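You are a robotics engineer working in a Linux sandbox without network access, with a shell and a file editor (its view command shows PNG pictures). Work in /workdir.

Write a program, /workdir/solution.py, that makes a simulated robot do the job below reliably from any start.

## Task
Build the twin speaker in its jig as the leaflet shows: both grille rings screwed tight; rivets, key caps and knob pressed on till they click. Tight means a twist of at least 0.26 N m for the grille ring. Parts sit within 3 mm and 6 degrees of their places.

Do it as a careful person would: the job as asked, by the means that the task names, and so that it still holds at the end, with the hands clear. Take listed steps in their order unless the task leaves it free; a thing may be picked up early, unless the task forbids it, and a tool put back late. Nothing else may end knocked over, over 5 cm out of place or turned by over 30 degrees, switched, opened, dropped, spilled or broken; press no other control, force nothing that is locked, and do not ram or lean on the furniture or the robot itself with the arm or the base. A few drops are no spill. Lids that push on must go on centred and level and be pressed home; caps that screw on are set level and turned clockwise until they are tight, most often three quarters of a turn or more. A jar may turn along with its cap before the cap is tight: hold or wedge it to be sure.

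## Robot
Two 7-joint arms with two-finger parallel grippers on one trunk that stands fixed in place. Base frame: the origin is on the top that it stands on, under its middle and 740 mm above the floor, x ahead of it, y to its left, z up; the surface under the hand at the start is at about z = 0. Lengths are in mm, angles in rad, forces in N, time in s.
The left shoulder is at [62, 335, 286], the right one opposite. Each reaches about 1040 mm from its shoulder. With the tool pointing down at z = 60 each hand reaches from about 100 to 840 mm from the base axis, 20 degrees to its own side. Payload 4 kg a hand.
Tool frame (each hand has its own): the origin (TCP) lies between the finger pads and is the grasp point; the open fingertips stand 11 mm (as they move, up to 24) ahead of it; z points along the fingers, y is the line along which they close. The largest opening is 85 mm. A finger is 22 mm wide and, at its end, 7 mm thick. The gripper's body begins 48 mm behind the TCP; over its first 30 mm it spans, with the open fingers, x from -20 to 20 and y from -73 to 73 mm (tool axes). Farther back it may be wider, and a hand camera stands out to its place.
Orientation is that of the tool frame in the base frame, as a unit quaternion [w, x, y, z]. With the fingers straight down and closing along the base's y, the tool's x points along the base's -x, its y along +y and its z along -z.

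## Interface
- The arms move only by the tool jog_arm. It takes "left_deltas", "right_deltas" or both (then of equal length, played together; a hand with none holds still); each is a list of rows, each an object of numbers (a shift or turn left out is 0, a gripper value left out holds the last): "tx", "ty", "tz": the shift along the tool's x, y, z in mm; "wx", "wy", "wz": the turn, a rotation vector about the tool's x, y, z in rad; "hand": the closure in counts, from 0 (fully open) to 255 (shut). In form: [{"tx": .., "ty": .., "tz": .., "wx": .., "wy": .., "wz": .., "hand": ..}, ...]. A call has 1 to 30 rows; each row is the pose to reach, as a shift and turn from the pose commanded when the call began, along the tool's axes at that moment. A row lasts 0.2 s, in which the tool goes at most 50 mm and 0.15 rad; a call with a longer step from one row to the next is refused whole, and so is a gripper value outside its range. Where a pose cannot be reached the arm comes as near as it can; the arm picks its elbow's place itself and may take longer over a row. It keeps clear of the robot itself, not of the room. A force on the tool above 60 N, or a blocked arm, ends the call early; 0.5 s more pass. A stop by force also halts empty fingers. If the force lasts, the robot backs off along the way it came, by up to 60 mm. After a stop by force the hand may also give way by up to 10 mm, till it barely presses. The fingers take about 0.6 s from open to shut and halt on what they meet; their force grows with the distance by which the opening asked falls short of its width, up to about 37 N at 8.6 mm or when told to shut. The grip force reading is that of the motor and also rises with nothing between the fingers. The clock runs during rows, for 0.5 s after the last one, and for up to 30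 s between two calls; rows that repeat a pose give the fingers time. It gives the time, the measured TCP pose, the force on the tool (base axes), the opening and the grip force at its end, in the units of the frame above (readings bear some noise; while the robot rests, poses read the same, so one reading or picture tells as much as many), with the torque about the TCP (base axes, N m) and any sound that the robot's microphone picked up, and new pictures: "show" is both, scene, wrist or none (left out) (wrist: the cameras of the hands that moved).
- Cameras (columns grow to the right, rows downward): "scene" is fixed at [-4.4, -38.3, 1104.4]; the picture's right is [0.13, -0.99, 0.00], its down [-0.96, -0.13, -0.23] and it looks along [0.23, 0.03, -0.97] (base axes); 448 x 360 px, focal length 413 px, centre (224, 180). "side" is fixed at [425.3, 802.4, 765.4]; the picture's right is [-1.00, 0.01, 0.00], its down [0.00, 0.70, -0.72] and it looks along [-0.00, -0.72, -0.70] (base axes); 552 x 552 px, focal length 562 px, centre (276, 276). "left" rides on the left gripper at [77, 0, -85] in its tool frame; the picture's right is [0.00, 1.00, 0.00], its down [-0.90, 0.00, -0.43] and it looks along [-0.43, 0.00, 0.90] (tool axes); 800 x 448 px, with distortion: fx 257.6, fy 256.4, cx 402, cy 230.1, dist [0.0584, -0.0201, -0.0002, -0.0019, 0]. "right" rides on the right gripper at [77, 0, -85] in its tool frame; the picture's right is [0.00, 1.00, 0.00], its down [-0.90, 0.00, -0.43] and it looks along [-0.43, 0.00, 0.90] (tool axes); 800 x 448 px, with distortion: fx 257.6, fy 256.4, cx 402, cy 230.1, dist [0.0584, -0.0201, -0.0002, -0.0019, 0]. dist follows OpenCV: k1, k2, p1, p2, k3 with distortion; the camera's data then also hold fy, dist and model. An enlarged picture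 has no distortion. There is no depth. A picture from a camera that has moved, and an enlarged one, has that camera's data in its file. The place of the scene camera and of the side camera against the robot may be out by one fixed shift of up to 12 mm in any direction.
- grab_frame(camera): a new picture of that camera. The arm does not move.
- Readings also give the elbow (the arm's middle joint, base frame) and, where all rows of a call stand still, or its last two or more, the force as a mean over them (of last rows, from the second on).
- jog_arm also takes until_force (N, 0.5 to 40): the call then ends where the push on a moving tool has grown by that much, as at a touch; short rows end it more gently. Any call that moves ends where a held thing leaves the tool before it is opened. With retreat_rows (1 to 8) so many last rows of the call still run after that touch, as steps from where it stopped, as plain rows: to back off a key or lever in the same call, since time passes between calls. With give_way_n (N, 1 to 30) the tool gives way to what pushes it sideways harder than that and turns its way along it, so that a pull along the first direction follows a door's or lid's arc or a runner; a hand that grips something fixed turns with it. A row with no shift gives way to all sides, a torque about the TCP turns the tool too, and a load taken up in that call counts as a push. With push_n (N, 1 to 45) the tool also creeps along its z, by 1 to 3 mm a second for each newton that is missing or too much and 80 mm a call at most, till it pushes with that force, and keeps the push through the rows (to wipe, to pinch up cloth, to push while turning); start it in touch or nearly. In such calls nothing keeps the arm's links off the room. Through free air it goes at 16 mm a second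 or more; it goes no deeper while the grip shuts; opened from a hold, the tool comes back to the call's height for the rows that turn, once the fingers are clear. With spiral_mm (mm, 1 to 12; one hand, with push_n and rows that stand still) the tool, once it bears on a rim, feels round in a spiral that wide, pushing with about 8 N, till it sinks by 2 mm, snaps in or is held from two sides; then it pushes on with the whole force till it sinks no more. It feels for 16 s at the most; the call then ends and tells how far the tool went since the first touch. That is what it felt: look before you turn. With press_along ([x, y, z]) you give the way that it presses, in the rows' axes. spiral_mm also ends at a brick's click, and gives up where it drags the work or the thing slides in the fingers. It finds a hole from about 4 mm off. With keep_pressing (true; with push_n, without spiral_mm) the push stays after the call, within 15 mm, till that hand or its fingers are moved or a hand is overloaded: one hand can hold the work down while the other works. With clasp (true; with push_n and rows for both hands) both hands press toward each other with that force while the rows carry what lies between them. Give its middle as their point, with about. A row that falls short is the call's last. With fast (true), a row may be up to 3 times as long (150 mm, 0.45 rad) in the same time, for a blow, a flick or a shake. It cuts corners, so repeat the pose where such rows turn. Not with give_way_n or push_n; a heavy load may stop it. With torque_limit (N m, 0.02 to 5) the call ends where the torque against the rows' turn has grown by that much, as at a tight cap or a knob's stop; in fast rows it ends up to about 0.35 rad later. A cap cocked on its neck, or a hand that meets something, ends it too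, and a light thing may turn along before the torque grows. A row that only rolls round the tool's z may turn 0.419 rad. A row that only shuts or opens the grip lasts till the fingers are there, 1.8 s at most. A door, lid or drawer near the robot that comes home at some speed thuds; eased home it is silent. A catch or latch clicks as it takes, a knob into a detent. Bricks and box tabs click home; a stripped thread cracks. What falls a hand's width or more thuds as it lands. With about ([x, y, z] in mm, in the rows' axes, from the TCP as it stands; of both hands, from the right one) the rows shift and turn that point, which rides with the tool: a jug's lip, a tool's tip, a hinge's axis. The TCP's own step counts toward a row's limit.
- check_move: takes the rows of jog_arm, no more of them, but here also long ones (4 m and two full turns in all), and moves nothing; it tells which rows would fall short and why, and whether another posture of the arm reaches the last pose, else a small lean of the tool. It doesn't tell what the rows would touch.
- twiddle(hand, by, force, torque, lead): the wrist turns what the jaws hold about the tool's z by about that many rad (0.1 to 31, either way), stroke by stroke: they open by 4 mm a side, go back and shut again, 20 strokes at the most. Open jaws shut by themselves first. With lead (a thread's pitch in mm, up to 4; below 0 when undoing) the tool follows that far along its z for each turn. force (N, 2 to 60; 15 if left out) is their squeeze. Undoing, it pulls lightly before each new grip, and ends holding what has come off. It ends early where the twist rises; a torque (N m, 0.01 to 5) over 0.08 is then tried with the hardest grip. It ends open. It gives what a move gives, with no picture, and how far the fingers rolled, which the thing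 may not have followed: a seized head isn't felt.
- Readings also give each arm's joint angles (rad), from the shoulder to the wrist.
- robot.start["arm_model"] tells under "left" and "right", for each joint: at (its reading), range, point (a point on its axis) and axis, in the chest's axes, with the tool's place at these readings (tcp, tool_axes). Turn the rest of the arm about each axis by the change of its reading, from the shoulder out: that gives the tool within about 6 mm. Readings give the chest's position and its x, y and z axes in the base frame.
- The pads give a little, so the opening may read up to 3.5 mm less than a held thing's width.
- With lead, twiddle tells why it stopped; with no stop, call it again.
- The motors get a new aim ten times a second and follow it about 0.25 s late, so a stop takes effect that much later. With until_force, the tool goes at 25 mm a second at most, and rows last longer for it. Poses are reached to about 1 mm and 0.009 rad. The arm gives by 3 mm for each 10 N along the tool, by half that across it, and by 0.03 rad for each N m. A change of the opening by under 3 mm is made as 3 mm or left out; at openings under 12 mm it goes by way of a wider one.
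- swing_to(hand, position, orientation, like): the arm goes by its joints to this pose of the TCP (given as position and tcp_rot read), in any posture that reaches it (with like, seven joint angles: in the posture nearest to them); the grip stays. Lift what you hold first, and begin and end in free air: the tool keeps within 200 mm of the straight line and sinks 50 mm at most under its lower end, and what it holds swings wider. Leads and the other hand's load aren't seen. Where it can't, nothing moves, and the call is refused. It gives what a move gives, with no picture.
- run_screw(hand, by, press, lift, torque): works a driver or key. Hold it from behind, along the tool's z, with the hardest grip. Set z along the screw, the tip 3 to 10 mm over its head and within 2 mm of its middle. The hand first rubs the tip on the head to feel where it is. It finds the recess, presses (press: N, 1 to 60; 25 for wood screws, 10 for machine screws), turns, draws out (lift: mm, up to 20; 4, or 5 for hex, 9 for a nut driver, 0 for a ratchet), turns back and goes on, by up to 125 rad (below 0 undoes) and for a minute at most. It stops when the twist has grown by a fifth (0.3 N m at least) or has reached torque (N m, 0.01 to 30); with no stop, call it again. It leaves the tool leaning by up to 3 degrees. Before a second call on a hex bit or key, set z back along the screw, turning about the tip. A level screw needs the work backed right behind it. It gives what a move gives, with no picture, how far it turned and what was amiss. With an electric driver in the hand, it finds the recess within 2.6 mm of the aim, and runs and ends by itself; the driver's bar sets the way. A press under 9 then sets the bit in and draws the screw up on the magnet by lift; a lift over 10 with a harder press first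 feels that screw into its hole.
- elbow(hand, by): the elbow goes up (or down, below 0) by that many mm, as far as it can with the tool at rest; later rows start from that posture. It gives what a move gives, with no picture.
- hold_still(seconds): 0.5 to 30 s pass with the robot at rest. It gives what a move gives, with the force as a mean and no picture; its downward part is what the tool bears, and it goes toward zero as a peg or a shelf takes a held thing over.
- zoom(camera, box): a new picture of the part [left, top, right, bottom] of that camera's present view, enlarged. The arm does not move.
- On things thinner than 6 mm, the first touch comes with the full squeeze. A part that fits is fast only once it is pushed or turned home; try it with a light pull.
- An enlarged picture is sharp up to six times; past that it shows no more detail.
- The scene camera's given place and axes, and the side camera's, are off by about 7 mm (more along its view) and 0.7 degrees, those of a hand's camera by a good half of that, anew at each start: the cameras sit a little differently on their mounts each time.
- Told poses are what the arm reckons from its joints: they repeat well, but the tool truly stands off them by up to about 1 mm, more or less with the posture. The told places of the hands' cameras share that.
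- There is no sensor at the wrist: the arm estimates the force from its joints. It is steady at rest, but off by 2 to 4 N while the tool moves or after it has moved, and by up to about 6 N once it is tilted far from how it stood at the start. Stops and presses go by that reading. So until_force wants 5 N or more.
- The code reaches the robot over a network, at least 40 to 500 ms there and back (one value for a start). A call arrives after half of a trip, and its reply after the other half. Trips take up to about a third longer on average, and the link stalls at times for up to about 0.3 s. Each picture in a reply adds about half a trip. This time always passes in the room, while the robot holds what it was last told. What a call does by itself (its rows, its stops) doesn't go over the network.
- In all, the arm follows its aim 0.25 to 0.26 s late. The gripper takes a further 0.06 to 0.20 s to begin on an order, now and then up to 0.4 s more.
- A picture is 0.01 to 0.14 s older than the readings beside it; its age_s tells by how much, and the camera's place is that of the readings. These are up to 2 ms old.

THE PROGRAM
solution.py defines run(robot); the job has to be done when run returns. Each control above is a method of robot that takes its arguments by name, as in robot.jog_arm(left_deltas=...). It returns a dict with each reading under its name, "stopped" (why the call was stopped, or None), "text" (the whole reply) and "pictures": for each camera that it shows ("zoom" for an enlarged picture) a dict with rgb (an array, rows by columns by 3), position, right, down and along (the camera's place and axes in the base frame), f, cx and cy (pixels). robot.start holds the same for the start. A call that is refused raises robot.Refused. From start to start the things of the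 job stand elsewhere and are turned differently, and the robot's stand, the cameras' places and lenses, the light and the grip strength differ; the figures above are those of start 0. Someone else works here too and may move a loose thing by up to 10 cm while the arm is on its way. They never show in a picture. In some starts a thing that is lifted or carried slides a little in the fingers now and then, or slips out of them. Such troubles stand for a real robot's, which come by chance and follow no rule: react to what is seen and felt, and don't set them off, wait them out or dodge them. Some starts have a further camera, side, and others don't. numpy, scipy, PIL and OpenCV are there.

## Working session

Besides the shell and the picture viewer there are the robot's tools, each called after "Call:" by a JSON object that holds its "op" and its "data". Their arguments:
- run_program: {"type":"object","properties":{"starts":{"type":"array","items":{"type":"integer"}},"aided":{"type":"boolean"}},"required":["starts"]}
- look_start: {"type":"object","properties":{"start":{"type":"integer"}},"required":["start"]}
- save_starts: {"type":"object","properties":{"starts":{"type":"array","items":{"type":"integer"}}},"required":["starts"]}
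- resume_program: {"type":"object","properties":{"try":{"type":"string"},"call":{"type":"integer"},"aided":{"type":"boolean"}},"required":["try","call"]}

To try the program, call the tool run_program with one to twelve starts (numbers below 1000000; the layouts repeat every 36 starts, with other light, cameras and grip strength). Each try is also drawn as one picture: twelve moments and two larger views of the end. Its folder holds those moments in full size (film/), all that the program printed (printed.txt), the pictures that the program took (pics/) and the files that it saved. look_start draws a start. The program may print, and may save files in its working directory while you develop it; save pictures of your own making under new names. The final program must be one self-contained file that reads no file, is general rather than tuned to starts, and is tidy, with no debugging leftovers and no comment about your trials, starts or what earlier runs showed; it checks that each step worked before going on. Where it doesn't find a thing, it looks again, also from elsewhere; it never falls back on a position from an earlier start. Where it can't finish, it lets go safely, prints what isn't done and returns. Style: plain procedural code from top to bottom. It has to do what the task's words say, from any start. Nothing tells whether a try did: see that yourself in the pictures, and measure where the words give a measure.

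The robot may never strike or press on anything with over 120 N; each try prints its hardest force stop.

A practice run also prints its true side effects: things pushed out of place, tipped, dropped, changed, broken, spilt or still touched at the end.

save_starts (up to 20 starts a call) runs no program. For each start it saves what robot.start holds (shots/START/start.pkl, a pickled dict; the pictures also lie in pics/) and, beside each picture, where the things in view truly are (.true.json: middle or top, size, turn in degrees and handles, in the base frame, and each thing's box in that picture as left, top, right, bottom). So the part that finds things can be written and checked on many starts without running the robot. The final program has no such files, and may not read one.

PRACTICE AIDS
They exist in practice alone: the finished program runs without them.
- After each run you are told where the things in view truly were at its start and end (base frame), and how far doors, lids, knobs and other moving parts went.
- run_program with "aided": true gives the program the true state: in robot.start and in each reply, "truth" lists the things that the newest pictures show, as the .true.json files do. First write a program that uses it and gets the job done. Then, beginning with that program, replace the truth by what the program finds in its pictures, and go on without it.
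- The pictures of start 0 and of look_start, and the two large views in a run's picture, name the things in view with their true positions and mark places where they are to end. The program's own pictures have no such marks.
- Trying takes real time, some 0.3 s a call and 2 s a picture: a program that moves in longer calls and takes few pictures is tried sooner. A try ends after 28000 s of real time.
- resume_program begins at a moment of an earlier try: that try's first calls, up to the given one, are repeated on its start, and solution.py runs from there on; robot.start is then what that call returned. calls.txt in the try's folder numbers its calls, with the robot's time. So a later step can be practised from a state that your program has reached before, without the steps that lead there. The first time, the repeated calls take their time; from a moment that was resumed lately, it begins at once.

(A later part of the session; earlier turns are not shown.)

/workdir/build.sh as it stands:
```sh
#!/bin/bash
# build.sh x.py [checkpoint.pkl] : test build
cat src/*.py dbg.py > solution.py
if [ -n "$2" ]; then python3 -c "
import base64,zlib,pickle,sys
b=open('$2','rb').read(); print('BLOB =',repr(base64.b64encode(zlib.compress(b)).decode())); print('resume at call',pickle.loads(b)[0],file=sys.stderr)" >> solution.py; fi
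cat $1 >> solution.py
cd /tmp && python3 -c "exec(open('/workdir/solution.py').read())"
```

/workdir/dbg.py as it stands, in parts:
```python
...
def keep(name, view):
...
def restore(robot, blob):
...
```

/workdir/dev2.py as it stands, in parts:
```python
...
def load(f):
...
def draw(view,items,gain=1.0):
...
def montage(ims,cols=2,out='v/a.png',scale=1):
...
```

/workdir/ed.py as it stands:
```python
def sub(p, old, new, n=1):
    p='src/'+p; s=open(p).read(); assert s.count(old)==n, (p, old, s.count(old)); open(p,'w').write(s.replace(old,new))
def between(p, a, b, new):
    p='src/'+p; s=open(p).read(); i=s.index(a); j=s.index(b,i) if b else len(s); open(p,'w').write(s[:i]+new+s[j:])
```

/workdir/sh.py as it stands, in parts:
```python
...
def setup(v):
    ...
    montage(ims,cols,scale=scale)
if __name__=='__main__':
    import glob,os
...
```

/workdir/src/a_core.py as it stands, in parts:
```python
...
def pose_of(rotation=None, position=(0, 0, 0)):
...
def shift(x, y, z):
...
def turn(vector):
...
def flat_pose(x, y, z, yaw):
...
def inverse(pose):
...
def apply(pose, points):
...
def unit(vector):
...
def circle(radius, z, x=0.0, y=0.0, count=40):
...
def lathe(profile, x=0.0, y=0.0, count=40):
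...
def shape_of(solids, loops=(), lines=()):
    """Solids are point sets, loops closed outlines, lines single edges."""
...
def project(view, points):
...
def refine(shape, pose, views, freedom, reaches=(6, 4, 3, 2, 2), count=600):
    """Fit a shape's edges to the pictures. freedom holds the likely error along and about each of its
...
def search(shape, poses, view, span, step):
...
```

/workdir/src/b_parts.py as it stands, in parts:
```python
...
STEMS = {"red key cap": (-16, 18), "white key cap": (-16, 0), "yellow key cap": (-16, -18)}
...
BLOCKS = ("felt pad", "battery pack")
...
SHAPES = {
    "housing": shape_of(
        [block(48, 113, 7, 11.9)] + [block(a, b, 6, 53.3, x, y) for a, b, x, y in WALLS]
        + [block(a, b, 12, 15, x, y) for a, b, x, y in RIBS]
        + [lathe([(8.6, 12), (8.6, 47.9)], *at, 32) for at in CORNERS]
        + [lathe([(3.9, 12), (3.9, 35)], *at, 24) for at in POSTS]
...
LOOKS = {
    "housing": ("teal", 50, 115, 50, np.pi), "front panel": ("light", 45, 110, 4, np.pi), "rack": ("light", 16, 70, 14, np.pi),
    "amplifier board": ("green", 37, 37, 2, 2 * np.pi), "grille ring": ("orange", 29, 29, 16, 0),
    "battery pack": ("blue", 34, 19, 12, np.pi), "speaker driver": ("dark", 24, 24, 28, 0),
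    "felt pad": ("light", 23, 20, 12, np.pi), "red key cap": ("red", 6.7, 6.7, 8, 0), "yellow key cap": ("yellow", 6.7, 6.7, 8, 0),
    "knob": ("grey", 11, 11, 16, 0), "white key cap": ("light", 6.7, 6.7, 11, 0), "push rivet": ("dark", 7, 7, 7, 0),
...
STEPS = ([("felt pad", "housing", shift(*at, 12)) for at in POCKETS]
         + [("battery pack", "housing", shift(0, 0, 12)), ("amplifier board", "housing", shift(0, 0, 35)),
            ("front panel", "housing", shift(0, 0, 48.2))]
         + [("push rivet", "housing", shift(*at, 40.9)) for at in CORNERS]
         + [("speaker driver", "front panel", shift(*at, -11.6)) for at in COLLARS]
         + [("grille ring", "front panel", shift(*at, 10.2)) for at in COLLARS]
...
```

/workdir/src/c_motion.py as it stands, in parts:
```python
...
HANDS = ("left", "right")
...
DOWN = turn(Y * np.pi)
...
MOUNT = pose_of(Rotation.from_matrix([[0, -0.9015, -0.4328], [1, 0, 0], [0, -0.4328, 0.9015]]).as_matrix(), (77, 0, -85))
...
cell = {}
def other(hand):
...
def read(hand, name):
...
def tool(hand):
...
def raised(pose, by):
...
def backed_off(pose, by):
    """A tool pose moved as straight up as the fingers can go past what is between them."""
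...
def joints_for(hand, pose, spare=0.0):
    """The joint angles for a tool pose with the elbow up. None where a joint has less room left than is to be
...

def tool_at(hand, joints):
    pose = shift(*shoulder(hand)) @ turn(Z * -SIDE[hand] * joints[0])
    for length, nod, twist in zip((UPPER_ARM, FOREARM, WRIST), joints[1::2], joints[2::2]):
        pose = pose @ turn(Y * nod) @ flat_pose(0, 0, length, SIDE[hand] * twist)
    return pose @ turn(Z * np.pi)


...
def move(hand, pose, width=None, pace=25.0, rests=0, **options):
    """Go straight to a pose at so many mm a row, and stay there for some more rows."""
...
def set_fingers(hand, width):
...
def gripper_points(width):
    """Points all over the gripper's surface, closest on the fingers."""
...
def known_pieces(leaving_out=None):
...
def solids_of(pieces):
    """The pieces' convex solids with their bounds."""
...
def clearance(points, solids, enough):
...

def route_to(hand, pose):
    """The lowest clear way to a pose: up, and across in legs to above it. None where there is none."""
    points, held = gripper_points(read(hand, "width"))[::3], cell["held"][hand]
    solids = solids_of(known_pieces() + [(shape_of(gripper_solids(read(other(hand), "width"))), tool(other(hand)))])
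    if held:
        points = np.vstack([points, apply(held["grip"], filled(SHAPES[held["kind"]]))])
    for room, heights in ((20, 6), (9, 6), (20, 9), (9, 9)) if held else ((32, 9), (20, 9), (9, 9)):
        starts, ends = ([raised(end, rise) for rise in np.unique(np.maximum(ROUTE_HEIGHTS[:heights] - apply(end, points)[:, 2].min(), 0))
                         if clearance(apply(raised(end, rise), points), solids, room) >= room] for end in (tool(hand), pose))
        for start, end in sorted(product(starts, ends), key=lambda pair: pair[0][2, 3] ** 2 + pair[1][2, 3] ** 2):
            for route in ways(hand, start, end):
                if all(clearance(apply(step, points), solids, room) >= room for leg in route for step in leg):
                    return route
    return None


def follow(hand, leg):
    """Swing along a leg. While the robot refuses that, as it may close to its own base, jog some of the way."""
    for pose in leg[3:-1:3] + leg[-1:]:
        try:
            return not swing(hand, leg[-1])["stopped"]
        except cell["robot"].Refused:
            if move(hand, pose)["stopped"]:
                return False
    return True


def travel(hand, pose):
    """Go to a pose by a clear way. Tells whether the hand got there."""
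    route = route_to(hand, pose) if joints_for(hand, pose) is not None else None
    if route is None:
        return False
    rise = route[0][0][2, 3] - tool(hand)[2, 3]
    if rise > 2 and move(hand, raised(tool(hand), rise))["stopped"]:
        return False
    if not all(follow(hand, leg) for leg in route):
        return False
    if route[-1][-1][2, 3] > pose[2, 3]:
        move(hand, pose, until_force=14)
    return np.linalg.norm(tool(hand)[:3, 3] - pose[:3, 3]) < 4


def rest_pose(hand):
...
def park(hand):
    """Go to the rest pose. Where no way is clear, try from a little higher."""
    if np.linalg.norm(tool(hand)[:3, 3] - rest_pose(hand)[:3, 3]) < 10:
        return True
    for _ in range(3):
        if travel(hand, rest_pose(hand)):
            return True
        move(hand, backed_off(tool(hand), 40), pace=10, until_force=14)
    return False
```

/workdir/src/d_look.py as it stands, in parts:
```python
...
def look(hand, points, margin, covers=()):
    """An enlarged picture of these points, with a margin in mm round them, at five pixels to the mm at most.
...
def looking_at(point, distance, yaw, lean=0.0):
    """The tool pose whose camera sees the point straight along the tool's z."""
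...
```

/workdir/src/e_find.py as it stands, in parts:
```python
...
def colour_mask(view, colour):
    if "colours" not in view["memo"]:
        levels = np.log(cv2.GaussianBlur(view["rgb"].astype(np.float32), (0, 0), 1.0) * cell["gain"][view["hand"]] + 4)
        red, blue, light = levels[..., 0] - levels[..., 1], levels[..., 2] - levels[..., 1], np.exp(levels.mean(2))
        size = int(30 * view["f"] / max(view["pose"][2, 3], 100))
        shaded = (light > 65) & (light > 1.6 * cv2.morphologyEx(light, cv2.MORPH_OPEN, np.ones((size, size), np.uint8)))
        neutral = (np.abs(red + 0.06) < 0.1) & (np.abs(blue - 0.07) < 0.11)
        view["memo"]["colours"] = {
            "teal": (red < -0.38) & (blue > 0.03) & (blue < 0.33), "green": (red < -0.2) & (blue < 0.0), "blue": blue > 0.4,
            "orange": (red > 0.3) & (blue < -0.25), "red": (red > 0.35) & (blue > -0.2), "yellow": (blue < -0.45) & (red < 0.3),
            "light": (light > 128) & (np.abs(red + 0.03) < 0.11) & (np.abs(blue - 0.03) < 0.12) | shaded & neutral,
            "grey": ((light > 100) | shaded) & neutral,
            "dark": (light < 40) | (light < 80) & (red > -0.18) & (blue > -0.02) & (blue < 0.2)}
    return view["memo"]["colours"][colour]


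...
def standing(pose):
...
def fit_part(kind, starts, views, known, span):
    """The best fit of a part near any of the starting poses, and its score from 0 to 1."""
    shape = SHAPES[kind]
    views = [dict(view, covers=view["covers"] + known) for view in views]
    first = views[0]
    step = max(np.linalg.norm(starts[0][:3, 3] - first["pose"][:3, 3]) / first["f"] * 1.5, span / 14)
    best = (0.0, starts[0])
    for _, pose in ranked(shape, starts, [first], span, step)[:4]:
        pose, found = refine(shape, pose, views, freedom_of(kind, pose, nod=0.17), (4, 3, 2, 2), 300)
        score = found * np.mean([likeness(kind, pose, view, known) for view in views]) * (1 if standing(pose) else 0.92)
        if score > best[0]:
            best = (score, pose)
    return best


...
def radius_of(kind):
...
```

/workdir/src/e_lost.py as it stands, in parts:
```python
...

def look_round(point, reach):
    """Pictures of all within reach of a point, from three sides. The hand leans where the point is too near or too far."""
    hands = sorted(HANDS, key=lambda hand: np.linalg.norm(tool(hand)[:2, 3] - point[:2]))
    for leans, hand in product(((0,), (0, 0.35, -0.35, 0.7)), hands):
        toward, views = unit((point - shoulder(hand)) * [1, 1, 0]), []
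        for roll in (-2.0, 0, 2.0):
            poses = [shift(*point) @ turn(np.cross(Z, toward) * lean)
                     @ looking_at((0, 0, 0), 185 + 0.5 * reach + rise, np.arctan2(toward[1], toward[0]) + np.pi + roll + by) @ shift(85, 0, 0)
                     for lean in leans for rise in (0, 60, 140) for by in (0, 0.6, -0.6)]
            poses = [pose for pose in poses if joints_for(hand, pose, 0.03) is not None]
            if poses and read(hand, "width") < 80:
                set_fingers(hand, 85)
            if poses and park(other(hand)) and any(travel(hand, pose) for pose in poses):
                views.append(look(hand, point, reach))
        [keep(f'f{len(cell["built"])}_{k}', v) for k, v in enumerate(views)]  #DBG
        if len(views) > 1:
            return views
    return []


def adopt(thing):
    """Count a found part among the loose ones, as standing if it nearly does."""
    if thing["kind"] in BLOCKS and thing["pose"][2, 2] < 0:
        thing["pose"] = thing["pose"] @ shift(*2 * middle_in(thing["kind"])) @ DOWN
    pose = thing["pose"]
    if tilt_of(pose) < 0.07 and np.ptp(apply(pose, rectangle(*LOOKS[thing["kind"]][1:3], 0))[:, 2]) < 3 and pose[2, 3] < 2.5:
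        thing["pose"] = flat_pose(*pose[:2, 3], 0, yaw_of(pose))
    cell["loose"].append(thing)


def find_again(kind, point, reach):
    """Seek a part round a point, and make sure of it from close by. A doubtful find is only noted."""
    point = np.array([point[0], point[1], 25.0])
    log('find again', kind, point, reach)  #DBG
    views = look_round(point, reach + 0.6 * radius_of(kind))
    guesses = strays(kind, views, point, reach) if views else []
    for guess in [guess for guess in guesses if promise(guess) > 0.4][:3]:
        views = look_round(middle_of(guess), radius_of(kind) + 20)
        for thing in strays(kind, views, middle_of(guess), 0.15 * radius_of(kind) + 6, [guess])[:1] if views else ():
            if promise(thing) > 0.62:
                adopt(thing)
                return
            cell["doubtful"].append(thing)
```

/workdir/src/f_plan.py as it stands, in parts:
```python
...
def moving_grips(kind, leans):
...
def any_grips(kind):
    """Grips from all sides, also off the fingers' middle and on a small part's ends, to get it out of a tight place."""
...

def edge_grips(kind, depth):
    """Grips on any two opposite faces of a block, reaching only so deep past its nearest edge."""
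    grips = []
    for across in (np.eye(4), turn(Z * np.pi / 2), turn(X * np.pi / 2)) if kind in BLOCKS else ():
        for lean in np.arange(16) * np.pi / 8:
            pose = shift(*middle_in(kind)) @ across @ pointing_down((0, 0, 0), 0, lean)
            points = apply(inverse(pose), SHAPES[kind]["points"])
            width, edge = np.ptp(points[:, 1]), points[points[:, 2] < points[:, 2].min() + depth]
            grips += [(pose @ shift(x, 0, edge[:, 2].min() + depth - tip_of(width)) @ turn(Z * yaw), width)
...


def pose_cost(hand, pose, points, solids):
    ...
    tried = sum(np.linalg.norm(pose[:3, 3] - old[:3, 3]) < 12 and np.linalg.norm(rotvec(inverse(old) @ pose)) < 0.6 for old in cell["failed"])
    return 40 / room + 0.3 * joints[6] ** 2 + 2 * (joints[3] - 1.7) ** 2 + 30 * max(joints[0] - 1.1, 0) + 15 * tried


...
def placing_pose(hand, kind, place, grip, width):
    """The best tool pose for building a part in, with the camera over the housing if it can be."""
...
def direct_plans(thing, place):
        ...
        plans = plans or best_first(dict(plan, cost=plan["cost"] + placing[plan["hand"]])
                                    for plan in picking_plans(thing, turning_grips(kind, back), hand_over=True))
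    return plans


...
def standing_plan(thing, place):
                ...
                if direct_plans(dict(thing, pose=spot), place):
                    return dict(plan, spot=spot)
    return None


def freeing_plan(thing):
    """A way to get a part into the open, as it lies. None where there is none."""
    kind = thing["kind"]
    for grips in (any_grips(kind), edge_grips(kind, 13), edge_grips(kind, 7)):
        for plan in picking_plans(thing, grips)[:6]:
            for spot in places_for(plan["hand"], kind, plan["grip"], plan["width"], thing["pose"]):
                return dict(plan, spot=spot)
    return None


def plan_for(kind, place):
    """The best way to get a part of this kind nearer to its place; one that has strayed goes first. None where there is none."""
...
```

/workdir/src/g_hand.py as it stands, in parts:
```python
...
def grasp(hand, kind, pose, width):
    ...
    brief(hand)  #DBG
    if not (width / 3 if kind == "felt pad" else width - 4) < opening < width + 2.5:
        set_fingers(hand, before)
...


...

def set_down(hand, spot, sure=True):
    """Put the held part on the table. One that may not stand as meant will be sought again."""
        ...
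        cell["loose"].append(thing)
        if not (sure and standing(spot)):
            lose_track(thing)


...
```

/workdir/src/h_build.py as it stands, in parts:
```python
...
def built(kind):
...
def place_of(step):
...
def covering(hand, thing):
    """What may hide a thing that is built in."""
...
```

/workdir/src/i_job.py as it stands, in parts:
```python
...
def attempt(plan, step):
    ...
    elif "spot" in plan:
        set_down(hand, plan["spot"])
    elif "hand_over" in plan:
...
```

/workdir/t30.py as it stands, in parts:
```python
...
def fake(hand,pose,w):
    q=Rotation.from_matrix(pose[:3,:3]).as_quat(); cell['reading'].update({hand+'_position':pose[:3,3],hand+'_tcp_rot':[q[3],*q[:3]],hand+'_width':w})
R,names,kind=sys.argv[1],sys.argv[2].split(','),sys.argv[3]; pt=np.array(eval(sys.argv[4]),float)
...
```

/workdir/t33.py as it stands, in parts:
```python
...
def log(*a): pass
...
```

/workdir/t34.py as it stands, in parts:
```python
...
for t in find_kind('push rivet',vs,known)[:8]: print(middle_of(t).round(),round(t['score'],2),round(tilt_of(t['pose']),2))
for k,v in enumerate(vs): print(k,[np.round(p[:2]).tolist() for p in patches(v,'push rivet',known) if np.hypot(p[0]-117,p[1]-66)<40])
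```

```bash
cd /workdir && python3 t32.py 026_start14 211,-212,8 s dark; cp v/a.png v/b.png; python3 t32.py 026_start16 117,66,8 s dark; python3 -c "
import cv2,numpy as np
a,b=cv2.imread('v/b.png'),cv2.imread('v/a.png'); cv2.imwrite('v/a.png',np.vstack([a,b]))"; sed -i 's/p\[0\]-117,p\[1\]-66/p[0]-211,p[1]+212/' t34.py; python3 t34.py 026_start14
```

```text
[457.  86.  12.] 0.86 3.14
[439. -18.  12.] 0.85 3.14
[ 249. -170.   10.] 0.82 1.87
[524. -97.  12.] 0.79 3.14
[ 212. -212.   12.] 0.73 3.14
[  18. -171.   10.] 0.73 1.87
[ 22. 102.   7.] 0.42 1.57
[ 109. -353.    9.] 0.35 1.91
0 []
1 []
2 []
3 [[211.0, -212.0]]
4 [[212.0, -211.0]]
5 []
6 []
7 [[211.0, -212.0]]
```

View /workdir/v/a.png

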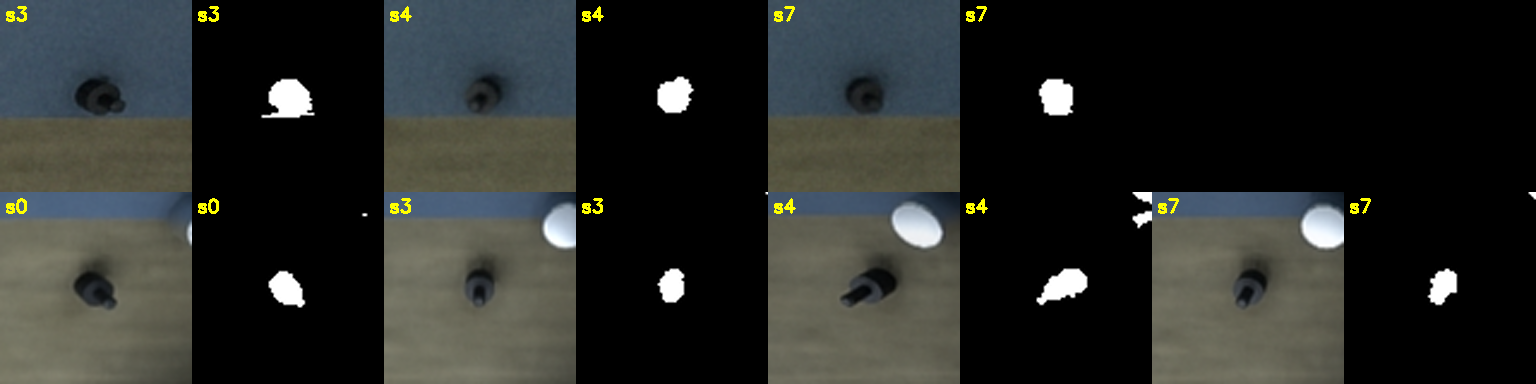

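```bash
cd /workdir && sed -i 's/(light < 40) | (light < 80)/(light < 40) | (light < 74)/; s/(1 if standing(pose) else 0.92)/(1 if standing(pose) else 0.85)/' src/e_find.py;  OMP_NUM_THREADS=1 python3 t33.py 026 022 024 | sed 's/; knob.*//; s/^[^ ]* //' | sed 's/low [a-z ]* 0.[0-9]*;\?//g' | tr '\n' '|'
cat > x4.py <<'E'
def run(robot):
    restore(robot, BLOB)
    for h in HANDS: log(h, read(h, 'position'), read(h, 'joint angles'), joints_for(h, tool(h), -1))
E
./build.sh x4.py runs/026_start16/cp_6.pkl; grep -E "^(28[3-9]|29[0-4]) " runs/026_start16/calls.txt | tr '\n' ';'
```

```text
0.88; 0.69; 0.85; 0.82; |0.53; 0.86; 0.64; 0.59|knob 0.87 [ 456. -160.]| 0.80; 0.85; 0.70; 0.79|0.88; 0.88; 0.89; 0.85|0.78; 0.82; 0.79; 0.47|0.80; 0.82; 0.76; 0.82|0.71; 0.76; 0.81; 0.83|0.59; 0.67; 0.69; 0.75; |0.83; 0.61; 0.82; 0.82| 0.73; 0.77; 0.82; 0.77| 0.70; 0.70; 0.77; 0.65|0.85; 0.70; 0.77; 0.70|0.57; 0.83; 0.83; 0.86|0.89; 0.76; 0.84; 0.84|0.64; 0.77; 0.77; 0.61; |0.71; 0.65; 0.78; 0.76|0.87; 0.93; 0.77; 0.89; |283 691.4 s zoom;284 693.1 s jog_arm;285 703.0 s swing_to;286 707.2 s jog_arm;287 708.6 s jog_arm;288 709.8 s jog_arm;289 711.6 s jog_arm;290 712.6 s jog_arm;291 717.5 s swing_to;292 720.6 s swing_to;293 723.8 s swing_to;294 730.7 s jog_arm;resume at call 268
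```

Call:
{"op": "resume_program", "data": {"try": "026_start16", "call": 293}}

```text
start 16: the program ran to its end; ended at 724 s after 0 calls; force stops 0; side effects: twin rivet2 is still touched; picture: runs/027_start16/film.png
truly, at the start (base frame, mm): battery pack middle [384.0, 306.0, 10.0], turned -157.0 degrees; felt pad middle [168.0, 253.0, 8.0], turned -157.0 degrees; felt pad middle [256.0, 288.0, 8.0], turned -133.0 degrees; amplifier board middle [453.0, 144.0, 15.0], turned -73.0 degrees; front panel middle [426.0, 479.0, 7.0], turned 1.0 degrees; speaker driver middle [339.0, -179.0, 17.0], turned 10.0 degrees; speaker driver middle [252.0, -141.0, 17.0], turned -91.0 degrees; grille ring middle [117.0, -49.0, 10.0], turned 128.0 degrees; grille ring middle [350.0, -301.0, 10.0], turned -117.0 degrees; push rivet middle [373.0, 182.0, 12.0], turned -90.0 degrees; push rivet middle [445.0, -157.0, 12.0], turned 16.0 degrees; push rivet middle [365.0, -101.0, 12.0], turned -53.0 degrees; push rivet middle [117.0, 66.0, 12.0], turned -131.0 degrees; red key cap middle [486.0, -151.0, 6.0], turned -49.0 degrees; white key cap middle [348.0, 44.0, 6.0], turned 89.0 degrees; yellow key cap middle [476.0, -7.0, 6.0], turned 150.0 degrees
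truly, at the end (base frame, mm): battery pack middle [260.0, 90.0, 22.0], turned -90.0 degrees; felt pad middle [260.0, 21.0, 20.0], turned -90.0 degrees; felt pad middle [261.0, 158.0, 20.0], turned 90.0 degrees; amplifier board middle [260.0, 90.0, 50.0], turned -90.0 degrees; front panel middle [260.0, 89.0, 55.0], turned -90.0 degrees; speaker driver middle [339.0, -179.0, 17.0], turned 10.0 degrees; speaker driver middle [252.0, -141.0, 17.0], turned -91.0 degrees; grille ring middle [117.0, -49.0, 10.0], turned 128.0 degrees; grille ring middle [350.0, -301.0, 10.0], turned -117.0 degrees; push rivet middle [373.0, 182.0, 12.0], turned -90.0 degrees; push rivet middle [297.0, 190.0, 53.0], turned -106.0 degrees; push rivet middle [399.0, 51.0, 125.0], turned 179.0 degrees; push rivet middle [117.0, 66.0, 12.0], turned -131.0 degrees; red key cap middle [486.0, -151.0, 6.0], turned -49.0 degrees; white key cap middle [348.0, 44.0, 6.0], turned 89.0 degrees; yellow key cap middle [476.0, -7.0, 6.0], turned 150.0 degrees
```

```bash
cd /workdir && cat runs/027_start16/log.txt; python3 lg.py 026_start16 'jog_arm|REFUSED' 344 400 230 | tail -8; grep -h "out of reach" runs/02[246]*/log.txt | grep -v "joint 5, 7" | sed 's/.*arm can: //' | cut -c1-120 | sed 's/[0-9.]\+ mm.*//; s/row [0-9, ]*//g' | sort | uniq -c; grep -c REFUSED runs/02[246]*/log.txt | tr '\n' ' '
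```

```text
[724 #268] left [399.9, 460.4, 344.4] [-0.412, 0.131, -0.047, 1.597, 0.005, 1.415, 0.365] [-0.37  0.13  0.    1.6  -0.    1.42  0.37]
[724 #268] right [398.3, 23.9, 124.5] [0.119, 1.208, -0.01, 2.101, -1.695, 1.578, -2.717] [ 0.13  1.21  0.    2.1  -1.7   1.59 -2.72]
380 REFUSED swing_to it found no way there; nothing moved
382 REFUSED swing_to it found no way there; nothing moved
384 REFUSED swing_to it found no way there; nothing moved
386 REFUSED swing_to it found no way there; nothing moved
388 REFUSED swing_to it found no way there; nothing moved
390 REFUSED swing_to it found no way there; nothing moved
392 REFUSED swing_to it found no way there; nothing moved
394 REFUSED swing_to it found no way there; nothing moved
      8 (: joint 4 at its end (1 is at the shoulder); short by 
      1 (: joint 7 at its end (1 is at the shoulder); short by 
      5 (: the arm would meet the robot's body; short by 
runs/022_start39/log.txt:4 runs/022_start51/log.txt:1 runs/022_start53/log.txt:0 runs/022_start54/log.txt:0 runs/022_start58/log.txt:0 runs/022_start65/log.txt:0 runs/022_start76/log.txt:1 runs/022_start78/log.txt:0 runs/024_start10/log.txt:0 runs/024_start7/log.txt:1 runs/024_start8/log.txt:0 runs/024_start9/log.txt:8 runs/026_start11/log.txt:9 runs/026_start12/log.txt:0 runs/026_start13/log.txt:5 runs/026_start14/log.txt:5 runs/026_start15/log.txt:0 runs/026_start16/log.txt:53 
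```

```bash
cd /workdir && cat > t35.py <<'E'
from sh import *
v=load('runs/026_start16/held6_2.pkl'); setup(v)
print(cell['held']['right']['grip'].round(2), read('right','position'), read('right','joint angles'), read('left','position'))
T=tool_at('right',np.array([0.119, 1.208, -0.01, 2.101, -1.695, 1.578, -2.717]))
def put(hand,T):
    x,y,z,w=Rotation.from_matrix(T[:3,:3]).as_quat(); cell['reading'][hand+'_tcp_rot']=[w,x,y,z]; cell['reading'][hand+'_position']=T[:3,3].tolist()
put('right',T); step=STEPS[6]; held=cell['held']['right']
cost,pose=placing_pose('right',step[0],place_of(step),inverse(held['grip']),held['width'])
way=pose_of(pose[:3, :3], apply(cell["housing"]["pose"], [110, 165 * np.sign(step[2][1, 3]), 105]))
print(cost,pose[:3,3],joints_for('right',pose),way[:3,3],joints_for('right',way))
for name,goal in (('way',way),('place',raised(pose,25))):
    r=route_to('right',goal)
    for leg in r or []: print(name,len(leg),leg[0][:3,3],joints_for('right',leg[0],-1),leg[-1][:3,3],joints_for('right',leg[-1],-1))
E
python3 t35.py
```

```text
[[-0.71 -0.71 -0.    0.4 ]
 [-0.71  0.71 -0.    0.05]
 [ 0.   -0.   -1.   39.5 ]
 [ 0.    0.    0.    1.  ]] [450.4, 165.4, 64.7] [0.513, 1.26, -1.166, 1.031, -2.049, -1.408, -1.436] [399.7, 460.2, 344.5]
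15.707245180308758 [223.32 191.52  79.88] [ 1.27  0.79  0.    1.45 -0.    0.91 -1.53] [369.77 255.09 104.48] [ 1.08  1.03  0.    0.83 -0.    1.28 -1.35]
way 35 [398.62  22.69 394.09] [ 0.13  0.44  0.    2.16 -1.68  1.5   2.87] [384.2  138.89 249.29] [ 0.56  0.87  0.    1.07 -0.81  1.62  0.57]
way 17 [384.2  138.89 249.29] [ 0.56  0.87  0.    1.07 -0.81  1.62  0.57] [376.98 196.99 176.88] [ 0.83  0.98  0.    0.79 -0.4   1.56 -0.44]
way 15 [376.98 196.99 176.88] [ 0.83  0.98  0.    0.79 -0.4   1.56 -0.44] [369.77 255.09 104.48] [ 1.08  1.03  0.    0.83 -0.    1.28 -1.35]
place 17 [398.62  22.69 165.09] [ 0.13  1.09  0.    2.15 -1.7   1.58 -2.78] [310.97 107.1  150.3 ] [ 0.61  1.04  0.    1.17 -0.76  1.67 -2.45]
place 7 [310.97 107.1  150.3 ] [ 0.61  1.04  0.    1.17 -0.76  1.67 -2.45] [267.15 149.31 142.9 ] [ 0.94  0.89  0.    1.14 -0.38  1.47 -2.04]
place 9 [267.15 149.31 142.9 ] [ 0.94  0.89  0.    1.14 -0.38  1.47 -2.04] [223.32 191.52 135.5 ] [ 1.27  0.71  0.    1.39 -0.    1.04 -1.53]
```

```bash
cd /workdir && python3 - <<'E'
from ed import *
sub('c_motion.py','''def route_to(hand, pose):''','''def can_rise(hand, pose, by):
    """Whether the tool can go straight up from a pose, with no joint having to go round the other way."""
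    low, high = joints_for(hand, pose, -0.2), joints_for(hand, raised(pose, by), -0.1)
    return low is not None and high is not None and np.abs(high - low).max() < 2


def route_to(hand, pose):''')
sub('c_motion.py','''                         if clearance(apply(raised(end, rise), points), solids, room) >= room] for end in (tool(hand), pose))''','''                         if can_rise(hand, end, rise) and clearance(apply(raised(end, rise), points), solids, room) >= room]
                        for end in (tool(hand), pose))''')
sub('c_motion.py','''def follow(hand, leg):''','''def near(hand, pose, slack):
    return np.linalg.norm(tool(hand)[:3, 3] - pose[:3, 3]) < slack


def follow(hand, leg):''')
sub('c_motion.py','''            if move(hand, pose)["stopped"]:
                return False''','''            if move(hand, pose)["stopped"] or not near(hand, pose, 12):
                return False''')
sub('c_motion.py','''    return np.linalg.norm(tool(hand)[:3, 3] - pose[:3, 3]) < 4''','''    return near(hand, pose, 4)''')
sub('c_motion.py','''    if np.linalg.norm(tool(hand)[:3, 3] - rest_pose(hand)[:3, 3]) < 10:''','''    if near(hand, rest_pose(hand), 10):''')
between('e_lost.py','def look_round(point, reach):','def adopt(thing):','''def vantages_round(hand, point, distance):
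    """The poses within reach from which to see a point, each with a cost for leaning and for standing farther off."""
    leans = [0 * X] + [lean * np.array([np.cos(way), np.sin(way), 0]) for lean in (0.35, 0.7) for way in np.arange(8) * np.pi / 4]
    poses = [(2 * np.linalg.norm(lean) + rise / 300, shift(*point) @ turn(lean) @ looking_at((0, 0, 0), distance + rise, roll) @ shift(85, 0, 0))
             for lean in leans for rise in (0, 60, 140) for roll in np.arange(12) * np.pi / 6]
    poses = [(cost, pose, joints_for(hand, pose, 0.03)) for cost, pose in poses]
    return [(cost + strain(joints) / 10, pose) for cost, pose, joints in poses if joints is not None]


def look_round(point, reach):
    """Pictures of all within reach of a point from up to three sides, taken with the hand that gets there best."""
    vantages = {hand: vantages_round(hand, point, 185 + 0.5 * reach) for hand in HANDS}

    def awkwardness(hand):
        return sum(sorted([cost for cost, _ in vantages[hand]] + [9] * 12)[:12]) + np.linalg.norm(tool(hand)[:2, 3] - point[:2]) / 100

    for hand in sorted(HANDS, key=awkwardness):
        views, choices = [], [(cost, pose, unit((pose @ MOUNT)[:3, 3] - point)) for cost, pose in vantages[hand]]
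        if not (choices and park(other(hand))):
            continue
        set_fingers(hand, 85)
        for _ in range(12):
            if choices and len(views) < 3:
                cost, pose, ray = choices.pop(int(np.argmin([choice[0] for choice in choices])))
                got_there = travel(hand, pose)
                if got_there:
                    views.append(look(hand, point, reach))
                apart = 0.7 if got_there else 0.25
                choices = [(c + 2 * max(1 - np.linalg.norm(r - ray) / apart, 0), p, r) for c, p, r in choices]
        [keep(f'f{len(cell["built"])}_{k}', v) for k, v in enumerate(views)]  #DBG
        if len(views) > 1:
            return views
    return []


''')
sub('e_lost.py','''[guess])[:1] if views else ():''','''[guess])[:1] if views else [guess]:''')
sub('f_plan.py','''    return 40 / room + 0.3 * joints[6] ** 2 + 2 * (joints[3] - 1.7) ** 2 + 30 * max(joints[0] - 1.1, 0) + 15 * tried''','''    return 40 / room + strain(joints) + 15 * tried''')
sub('c_motion.py','''def tool_at(hand, joints):''','''def strain(joints):
    """How awkward a posture is: with the wrist rolled, the elbow straight or folded, or the arm near the post."""
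    return 0.3 * joints[6] ** 2 + 2 * (joints[3] - 1.7) ** 2 + 30 * max(joints[0] - 1.1, 0)


def tool_at(hand, joints):''')
E
grep -n "near\b" src/*.py | grep -v "def \|\"\"\"\|#" | cut -c1-150
```

```text
src/a_core.py:177:        near = np.flatnonzero(~covered & (np.linalg.norm(points + along[:, None] * rays - middle, axis=1) < reach))
src/a_core.py:178:        if len(near):
src/a_core.py:179:            outside = points[near] @ planes[:, :3].T + planes[:, 3] + slack
src/a_core.py:180:            rate = rays[near] @ planes[:, :3].T
src/a_core.py:185:            covered[near] = np.maximum(enter, 0) < leave
src/c_motion.py:178:        near = np.flatnonzero(np.all((points > bounds[k, 0] - enough) & (points < bounds[k, 1] + enough), 1))
src/c_motion.py:179:        gaps[near] = np.minimum(gaps[near], (points[near] @ planes[k][:, :3].T + planes[k][:, 3]).max(1))
src/c_motion.py:254:            if move(hand, pose)["stopped"] or not near(hand, pose, 12):
src/c_motion.py:271:    return near(hand, pose, 4)
src/c_motion.py:280:    if near(hand, rest_pose(hand), 10):
src/e_find.py:160:    near = [np.linalg.norm(middle_of(thing)[:2] - spot[:2]) < 0.5 * radius_of(thing["kind"]) + 8 for spot in cell["in vain"]]
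src/e_find.py:161:    return thing["score"] * 0.8 ** sum(near)
src/e_lost.py:50:            near = np.linalg.norm(places - places[best.argmax()], axis=1) < 0.4 * radius + 4
src/e_lost.py:51:            groups.append([shift(*places[near][scores[k, near].argmax()]) @ turns[k] for k in np.argsort(-scores[:, near].max(1))[:8]
src/e_lost.py:52:            scores[:, near] = 0
src/h_build.py:26:    view = look(hand, [near, apply(tool(hand), [60, 0, 40])], 45, covering(hand, base))
```

```bash
cd /workdir && sed -i 's/def near(hand/def arrived(hand/; s/not near(hand/not arrived(hand/; s/return near(hand/return arrived(hand/; s/if near(hand/if arrived(hand/' src/c_motion.py && cat > t36.py <<'E'
import sys
from sh import *
import dev2; dev2.log=lambda *a:0
from multiprocessing import Pool
v=load('runs/026_start15/take1a.pkl')
def put(hand,T):
    x,y,z,w=Rotation.from_matrix(T[:3,:3]).as_quat(); cell['reading'][hand+'_tcp_rot']=[w,x,y,z]; cell['reading'][hand+'_position']=T[:3,3].tolist()
kind=sys.argv[1]
def one(a):
    x,y=a; setup(v); cell['loose']=[]; cell['failed']=[]
    for h in HANDS: put(h,rest_pose(h))
    if clearance(np.array([[x,y,5.]]),solids_of(known_pieces()),100)<radius_of(kind)+5: return '  # '
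    t={'kind':kind,'pose':flat_pose(x,y,0,-1.34+np.pi/2) if kind!='push rivet' else shift(x,y,23)@DOWN}; cell['loose']=[t]
    step=next(s for s in STEPS if s[0]==kind); place=cell['housing']['pose']@(step[2] if step[1]=='housing' else shift(0,0,40)@step[2])
    p=plan_for(kind,place)
    n=max(len(vantages_round(h,np.array([x,y,10.]),210)) for h in HANDS)
    if p is None: return '  - '
    r=route_to(p['hand'],raised(t['pose']@p['grip'],70+LOOKS[kind][2]/2))
    return ' '+p['hand'][0]+('s' if 'spot' in p else 'h' if 'hand_over' in p else 'd')+('?' if r is None else '!' if n<3 else ' ')
if __name__=='__main__':
    ys=np.arange(560,-561,-56); xs=[int(a) for a in sys.argv[2].split(',')]
    print('    ',''.join(f'{y:4d}' for y in ys))
    with Pool(2) as p:
        for x in xs: print(f'{x:4d}',''.join(p.map(one,[(x,y) for y in ys])),flush=True)
E
time OMP_NUM_THREADS=1 python3 t36.py "felt pad" 20,45,80,120,700,760; time OMP_NUM_THREADS=1 python3 t36.py "push rivet" 20,45,80,120,700,760
```

```text
      560 504 448 392 336 280 224 168 112  56   0 -56-112-168-224-280-336-392-448-504-560
  20  ls  ls  ls   #   #   #   -  ls? rs   #   #   #  rs  ls  rs   #   #   #  rs  rs  rs 
  45  ls  ls  ls   #   #   #   -  rs  rs   #   #   #  ls  ls  ls   #   #   #  rs  rs  rs 
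  80  ls  ls  ls   #   #   #  ls  rs  rs  ls   #  rs  rs  ls  ls   #   #   #  rs  rs  rs 
 120  ls  ls  ls  ls   #   #  rs  rs  rs  ls  ls  rd  rs  ls  ls   #   #  rs  rs  rs  rs 
 700  ld  ld  ld  ld  ld  ls   #   #   #   #   #   #   #   #   #  rs  rd  rd  rd  rd  rd 
 760   -   -   -  ls  ls   -   #   #   #   #   #   #   #   #   #  rs  rs  rs  rs  rs  rs 
      560 504 448 392 336 280 224 168 112  56   0 -56-112-168-224-280-336-392-448-504-560
  20  lh  lh  lh   -   #   #  rh  lh  rh   #   #   #  lh  rh  lh   #   #   -  rh  rh  rh 
  45  lh  lh  lh   #   #   #  rh  lh  lh  rh   #  lh  rh  rh  lh   #   #   #  rh  rh  rh 
  80  lh  lh  lh   #   #   #  lh  lh  rh  lh  rh  rh  rh  rh  rh   #   #   #  rh  rh  rh 
 120  lh  lh  lh   -   #  rh  rh  lh  lh  rh  rh  rh  rh  rh  rh  lh   #   -  rh  rh  rh 
 700  lh  lh  lh  lh  lh  lh   #   #   #   #   #   #   #   #  rh  rh  rh  rh  rh  rh  rh 
 760  lh  lh  lh  lh  lh  lh   #   #   #   #   #   #   #   #  rh  rh  rh  rh  rh  rh  rh 
real	1m29.531s
user	2m33.272s
sys	0m0.140s

real	0m23.753s
user	0m42.613s
sys	0m0.131s
```

```bash
cd /workdir && cat > t37.py <<'E'
from sh import *
v=load('runs/026_start15/f1_0.pkl'); setup(v); cell['failed']=[]
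t={'kind':'felt pad','pose':flat_pose(42,218,0,-1.34+np.pi/2)}; cell['loose']=[t]
print(cell['shoulder'],plan_for('felt pad',place_of(STEPS[1])))
S=solids_of(known_pieces(t))
for lean in (0.3,0.45,0.62,0.8,0.95):
  for g,w in moving_grips('felt pad',(lean,-lean)):
    for h in HANDS:
        p=t['pose']@g; j=joints_for(h,p,0.03)
        if j is not None and abs(g[2,3]-max(x[0][2,3] for x in moving_grips('felt pad',(lean,))))<1:
            pts=gripper_points(w+6)
            print(lean,h,w,p[:3,2],j[[0,3]],joints_for(h,raised(p,80),0.03) is not None,[round(clearance(apply(backed_off(p,b),pts),S,30),1) for b in (3,20,60)])
E
python3 t37.py | awk '!s[$0]++' | head -30; python3 sh.py 026_start15 3 0 1.3 f1_0 f1_1 f1_2
```

```text
{'left': array([ 59.9, 329.9, 285.9]), 'right': array([  59.9, -330.1,  285.9])} None
0.62 left 46 [-0.13  0.57 -0.81] [1.48 2.35] True [np.float64(-8.5), np.float64(-1.5), np.float64(1.8)]
0.62 right 46 [-0.13  0.57 -0.81] [1.5  2.15] True [np.float64(-8.5), np.float64(-1.5), np.float64(1.8)]
0.62 right 40 [-0.57 -0.13 -0.81] [1.29 1.17] True [np.float64(-15.8), np.float64(-15.8), np.float64(-15.8)]
0.8 left 46 [-0.16  0.7  -0.7 ] [1.47 2.2 ] True [np.float64(-22.1), np.float64(-22.8), np.float64(-1.6)]
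0.8 right 40 [-0.7  -0.16 -0.7 ] [1.23 1.04] True [np.float64(-15.8), np.float64(-15.8), np.float64(-15.8)]
0.95 left 46 [-0.19  0.79 -0.58] [1.45 2.08] True [np.float64(-22.1), np.float64(-20.7), np.float64(-18.3)]
0.95 right 40 [-0.79 -0.19 -0.58] [1.19 0.92] True [np.float64(-13.5), np.float64(-13.5), np.float64(-13.5)]
0.95 left 40 [-0.79 -0.19 -0.58] [0.2  2.47] False [np.float64(-13.5), np.float64(-13.5), np.float64(-13.5)]
```

View /workdir/v/a.png

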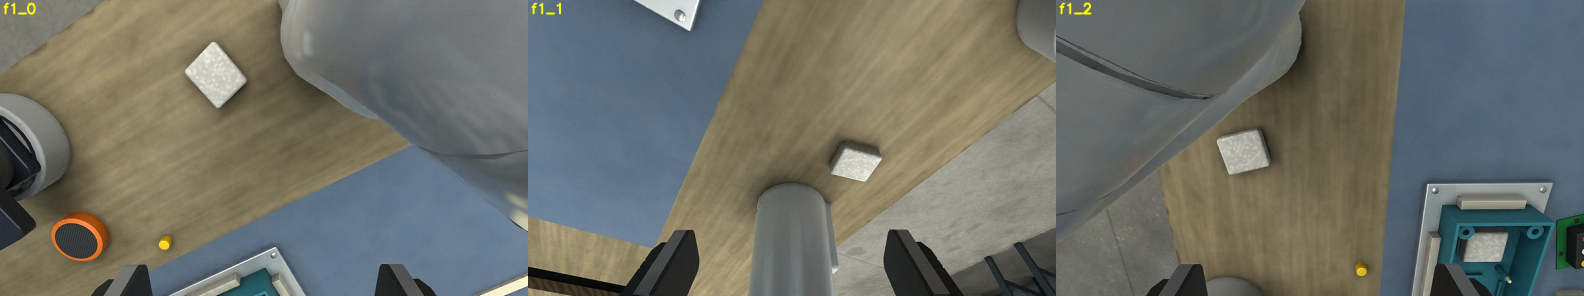

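```bash
cd /workdir && python3 - <<'E'
from ed import *
between('f_plan.py','def edge_grips(kind, depth):','        for lean in np.arange(16) * np.pi / 8:','''def edge_grips(kind, depth, askew):
    """Grips across a block, square to its faces or askew, reaching only so deep past its nearest edge."""
    grips = []
    turns = [Z * k * np.pi / 8 for k in (1, 2, 3, 5, 6, 7)] if askew else [0 * Z, Z * np.pi / 2, X * np.pi / 2]
    for across in map(turn, turns) if kind in BLOCKS else ():
''')
sub('f_plan.py','''    for grips in (any_grips(kind), edge_grips(kind, 13), edge_grips(kind, 7)):''','''    for grips in [any_grips(kind)] + [edge_grips(kind, depth, askew) for askew in (False, True) for depth in (13, 7)]:''')
sub('f_plan.py','''                    return dict(plan, spot=spot)
    return None


def freeing''','''                    return dict(plan, spot=spot, sure=True)
    return None


def freeing''')
sub('f_plan.py','''thing["pose"]):
                return dict(plan, spot=spot)''','''thing["pose"]):
                return dict(plan, spot=spot, sure=False)''')
sub('i_job.py','set_down(hand, plan["spot"])','set_down(hand, plan["spot"], plan["sure"])')
sub('g_hand.py','def set_down(hand, spot, sure=True):','def set_down(hand, spot, sure):')
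sub('g_hand.py','if not (sure and standing(spot)):','if not sure:')
sub('g_hand.py','''(width / 3 if kind == "felt pad" else width - 4)''','''(width / 3 if kind in BLOCKS else width - 4)''')
E
cat > t37.py <<'E'
from sh import *
v=load('runs/026_start15/f1_0.pkl'); setup(v); cell['failed']=[]
def put(hand,T):
    x,y,z,w=Rotation.from_matrix(T[:3,:3]).as_quat(); cell['reading'][hand+'_tcp_rot']=[w,x,y,z]; cell['reading'][hand+'_position']=T[:3,3].tolist()
for h in HANDS: put(h,rest_pose(h))
for kind,yaw in (('felt pad',-1.34+np.pi/2),('felt pad',0.8),('battery pack',0.2),('battery pack',1.5)):
    t={'kind':kind,'pose':flat_pose(42,218,0,yaw)}; cell['loose']=[t]; t0=time.time()
    p=plan_for(kind,place_of(STEPS[1])); 
    if not p: print(None,time.time()-t0); continue
    g=t['pose']@p['grip']; print(p['hand'],p['cost'],p['width'],g[:3,2],g[:3,1],g[:3,3],p.get('sure'),time.time()-t0,[route_to(p['hand'],raised(g,80)@shift(-b,0,0)) is not None for b in (65,35,0)])
E
python3 t37.py
```

```text
right 21.40441095506759 58.12145676553893 [-0.6   0.37 -0.71] [0.53 0.85 0.  ] [ 71.71 199.6   17.34] False 20.32607913017273 [True, True, True]
left 16.808131506659635 46 [-0.42  0.4  -0.81] [-0.7  -0.72  0.  ] [ 51.31 208.96  24.16] True 0.9281096458435059 [False, True, True]
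right 18.183546763607396 56.7182421872191 [-0.38  0.07 -0.92] [-0.19 -0.98  0.  ] [ 79.6  210.66  23.16] False 19.174853563308716 [False, True, True]
left 19.779107760480578 68.67729050059766 [-0.46  0.53 -0.71] [-0.76 -0.66 -0.  ] [ 60.75 196.39  25.98] False 19.191447973251343 [False, True, True]
```

```bash
cd /workdir && cat > t38.py <<'E'
import sys,os
from sh import *
PEGS={'knob':shape_of([lathe([(3.05,0),(3.05,6.4),(1.75,7.9)],count=24)],[circle(3.05,6.4,count=24)]),
 **dict.fromkeys(STEMS,shape_of([lathe([(2.15,0),(2.15,4.8),(1.15,6)],count=24)],[circle(5.1,0,count=24)])),
 'grille ring':shape_of([lathe([(23.85,2.5),(23.85,11.5)])],[circle(23.85,11.5)])}
ims=[]
for n in eval(sys.argv[1]):
  for f in sorted(glob.glob(f'runs/02[26]*/base{n}.pkl')):
    v=load(f); setup(v); step=STEPS[n]; hand=v['hand']; base=built(step[1]); v['covers']+=covering(hand,base)
    pose,found=refine(SHAPES[base["kind"]], base["pose"], [v], [1, 1, 0.7, 0, 0, 0.006], (7, 5, 4, 3, 2, 2), 1200)
    place=(pose if found>.55 else base['pose'])@step[2]; S=PEGS[step[0]]
    v['covers']=v['covers'][:2]
    p2,f2=refine(S,search(S,[place],v,2.5,0.5),[v],[1,1,0,0,0,0],(3,2,2))
    print(f[5:-4],round(found,2),round(f2,2),(inverse(tool(hand))[:3,:3]@(p2[:3,3]-place[:3,3]))[:2])
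    c=project(v,apply(p2,3*Z)); x,y=int(c[0]),int(c[1]); r=30 if n>12 else 90
    im=draw(v,[(S,p2)],1.5); im=cv2.copyMakeBorder(im,100,100,100,100,0)[y+100-r:y+100+r,x+100-r:x+100+r]
    ims.append(cv2.resize(im,(180,180),interpolation=cv2.INTER_CUBIC))
montage(ims,9)
E
python3 t38.py 16,13,11 | awk '{printf "%s | ", $0; if (NR%2==0) print ""}'
```

```text
022_start39/base16 0.81 0.89 [ 0.41 -1.45] | 022_start53/base16 0.8 0.87 [0.46 0.53] | 
022_start65/base16 0.22 0.89 [ 1.63 -0.35] | 022_start76/base16 0.56 0.87 [-0.08 -0.56] | 
022_start78/base16 0.84 0.92 [0.36 0.  ] | 026_start11/base16 0.88 0.94 [ 0.21 -0.14] | 
026_start12/base16 0.66 0.95 [-0.08 -0.42] | 026_start13/base16 0.78 0.9 [-0.58  1.81] | 
026_start14/base16 0.45 0.92 [ 0.75 -0.63] | 026_start16/base16 0.88 0.97 [0.59 0.03] | 
022_start39/base13 0.79 0.98 [-0.03  0.02] | 022_start51/base13 0.8 1.0 [-0.01 -0.05] | 
022_start53/base13 0.77 0.99 [0.06 0.05] | 022_start54/base13 0.82 0.91 [ 0.08 -0.05] | 
022_start65/base13 0.9 1.0 [-0.   -0.05] | 022_start76/base13 0.94 1.0 [ 0.09 -0.04] | 
022_start78/base13 0.83 1.0 [ 0.02 -0.01] | 026_start11/base13 0.79 0.99 [-0.05 -0.15] | 
026_start12/base13 0.92 0.91 [-0.01  0.07] | 026_start13/base13 0.59 0.88 [-0.3  -1.38] | 
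026_start14/base13 0.87 1.0 [0.04 0.11] | 026_start16/base13 0.9 0.93 [ 0.08 -0.11] | 
022_start39/base11 1.0 0.83 [ 0.04 -0.09] | 022_start51/base11 1.0 1.0 [-0.16 -0.04] | 
022_start53/base11 0.96 1.0 [ 0.1 -0.3] | 022_start54/base11 0.99 0.72 [ 0.02 -0.37] | 
022_start65/base11 0.97 0.83 [-0.39 -0.37] | 022_start76/base11 0.96 0.94 [-0.23 -0.33] | 
022_start78/base11 0.99 0.97 [ 0.27 -0.53] | 026_start11/base11 0.34 0.84 [-0.49  0.52] | 
026_start12/base11 0.98 1.0 [ 0.09 -0.52] | 026_start13/base11 0.93 0.82 [-0.17  0.12] | 
026_start14/base11 0.98 1.0 [ 0.07 -0.1 ] | 026_start16/base11 0.98 0.85 [ 0.27 -0.24] | 
```

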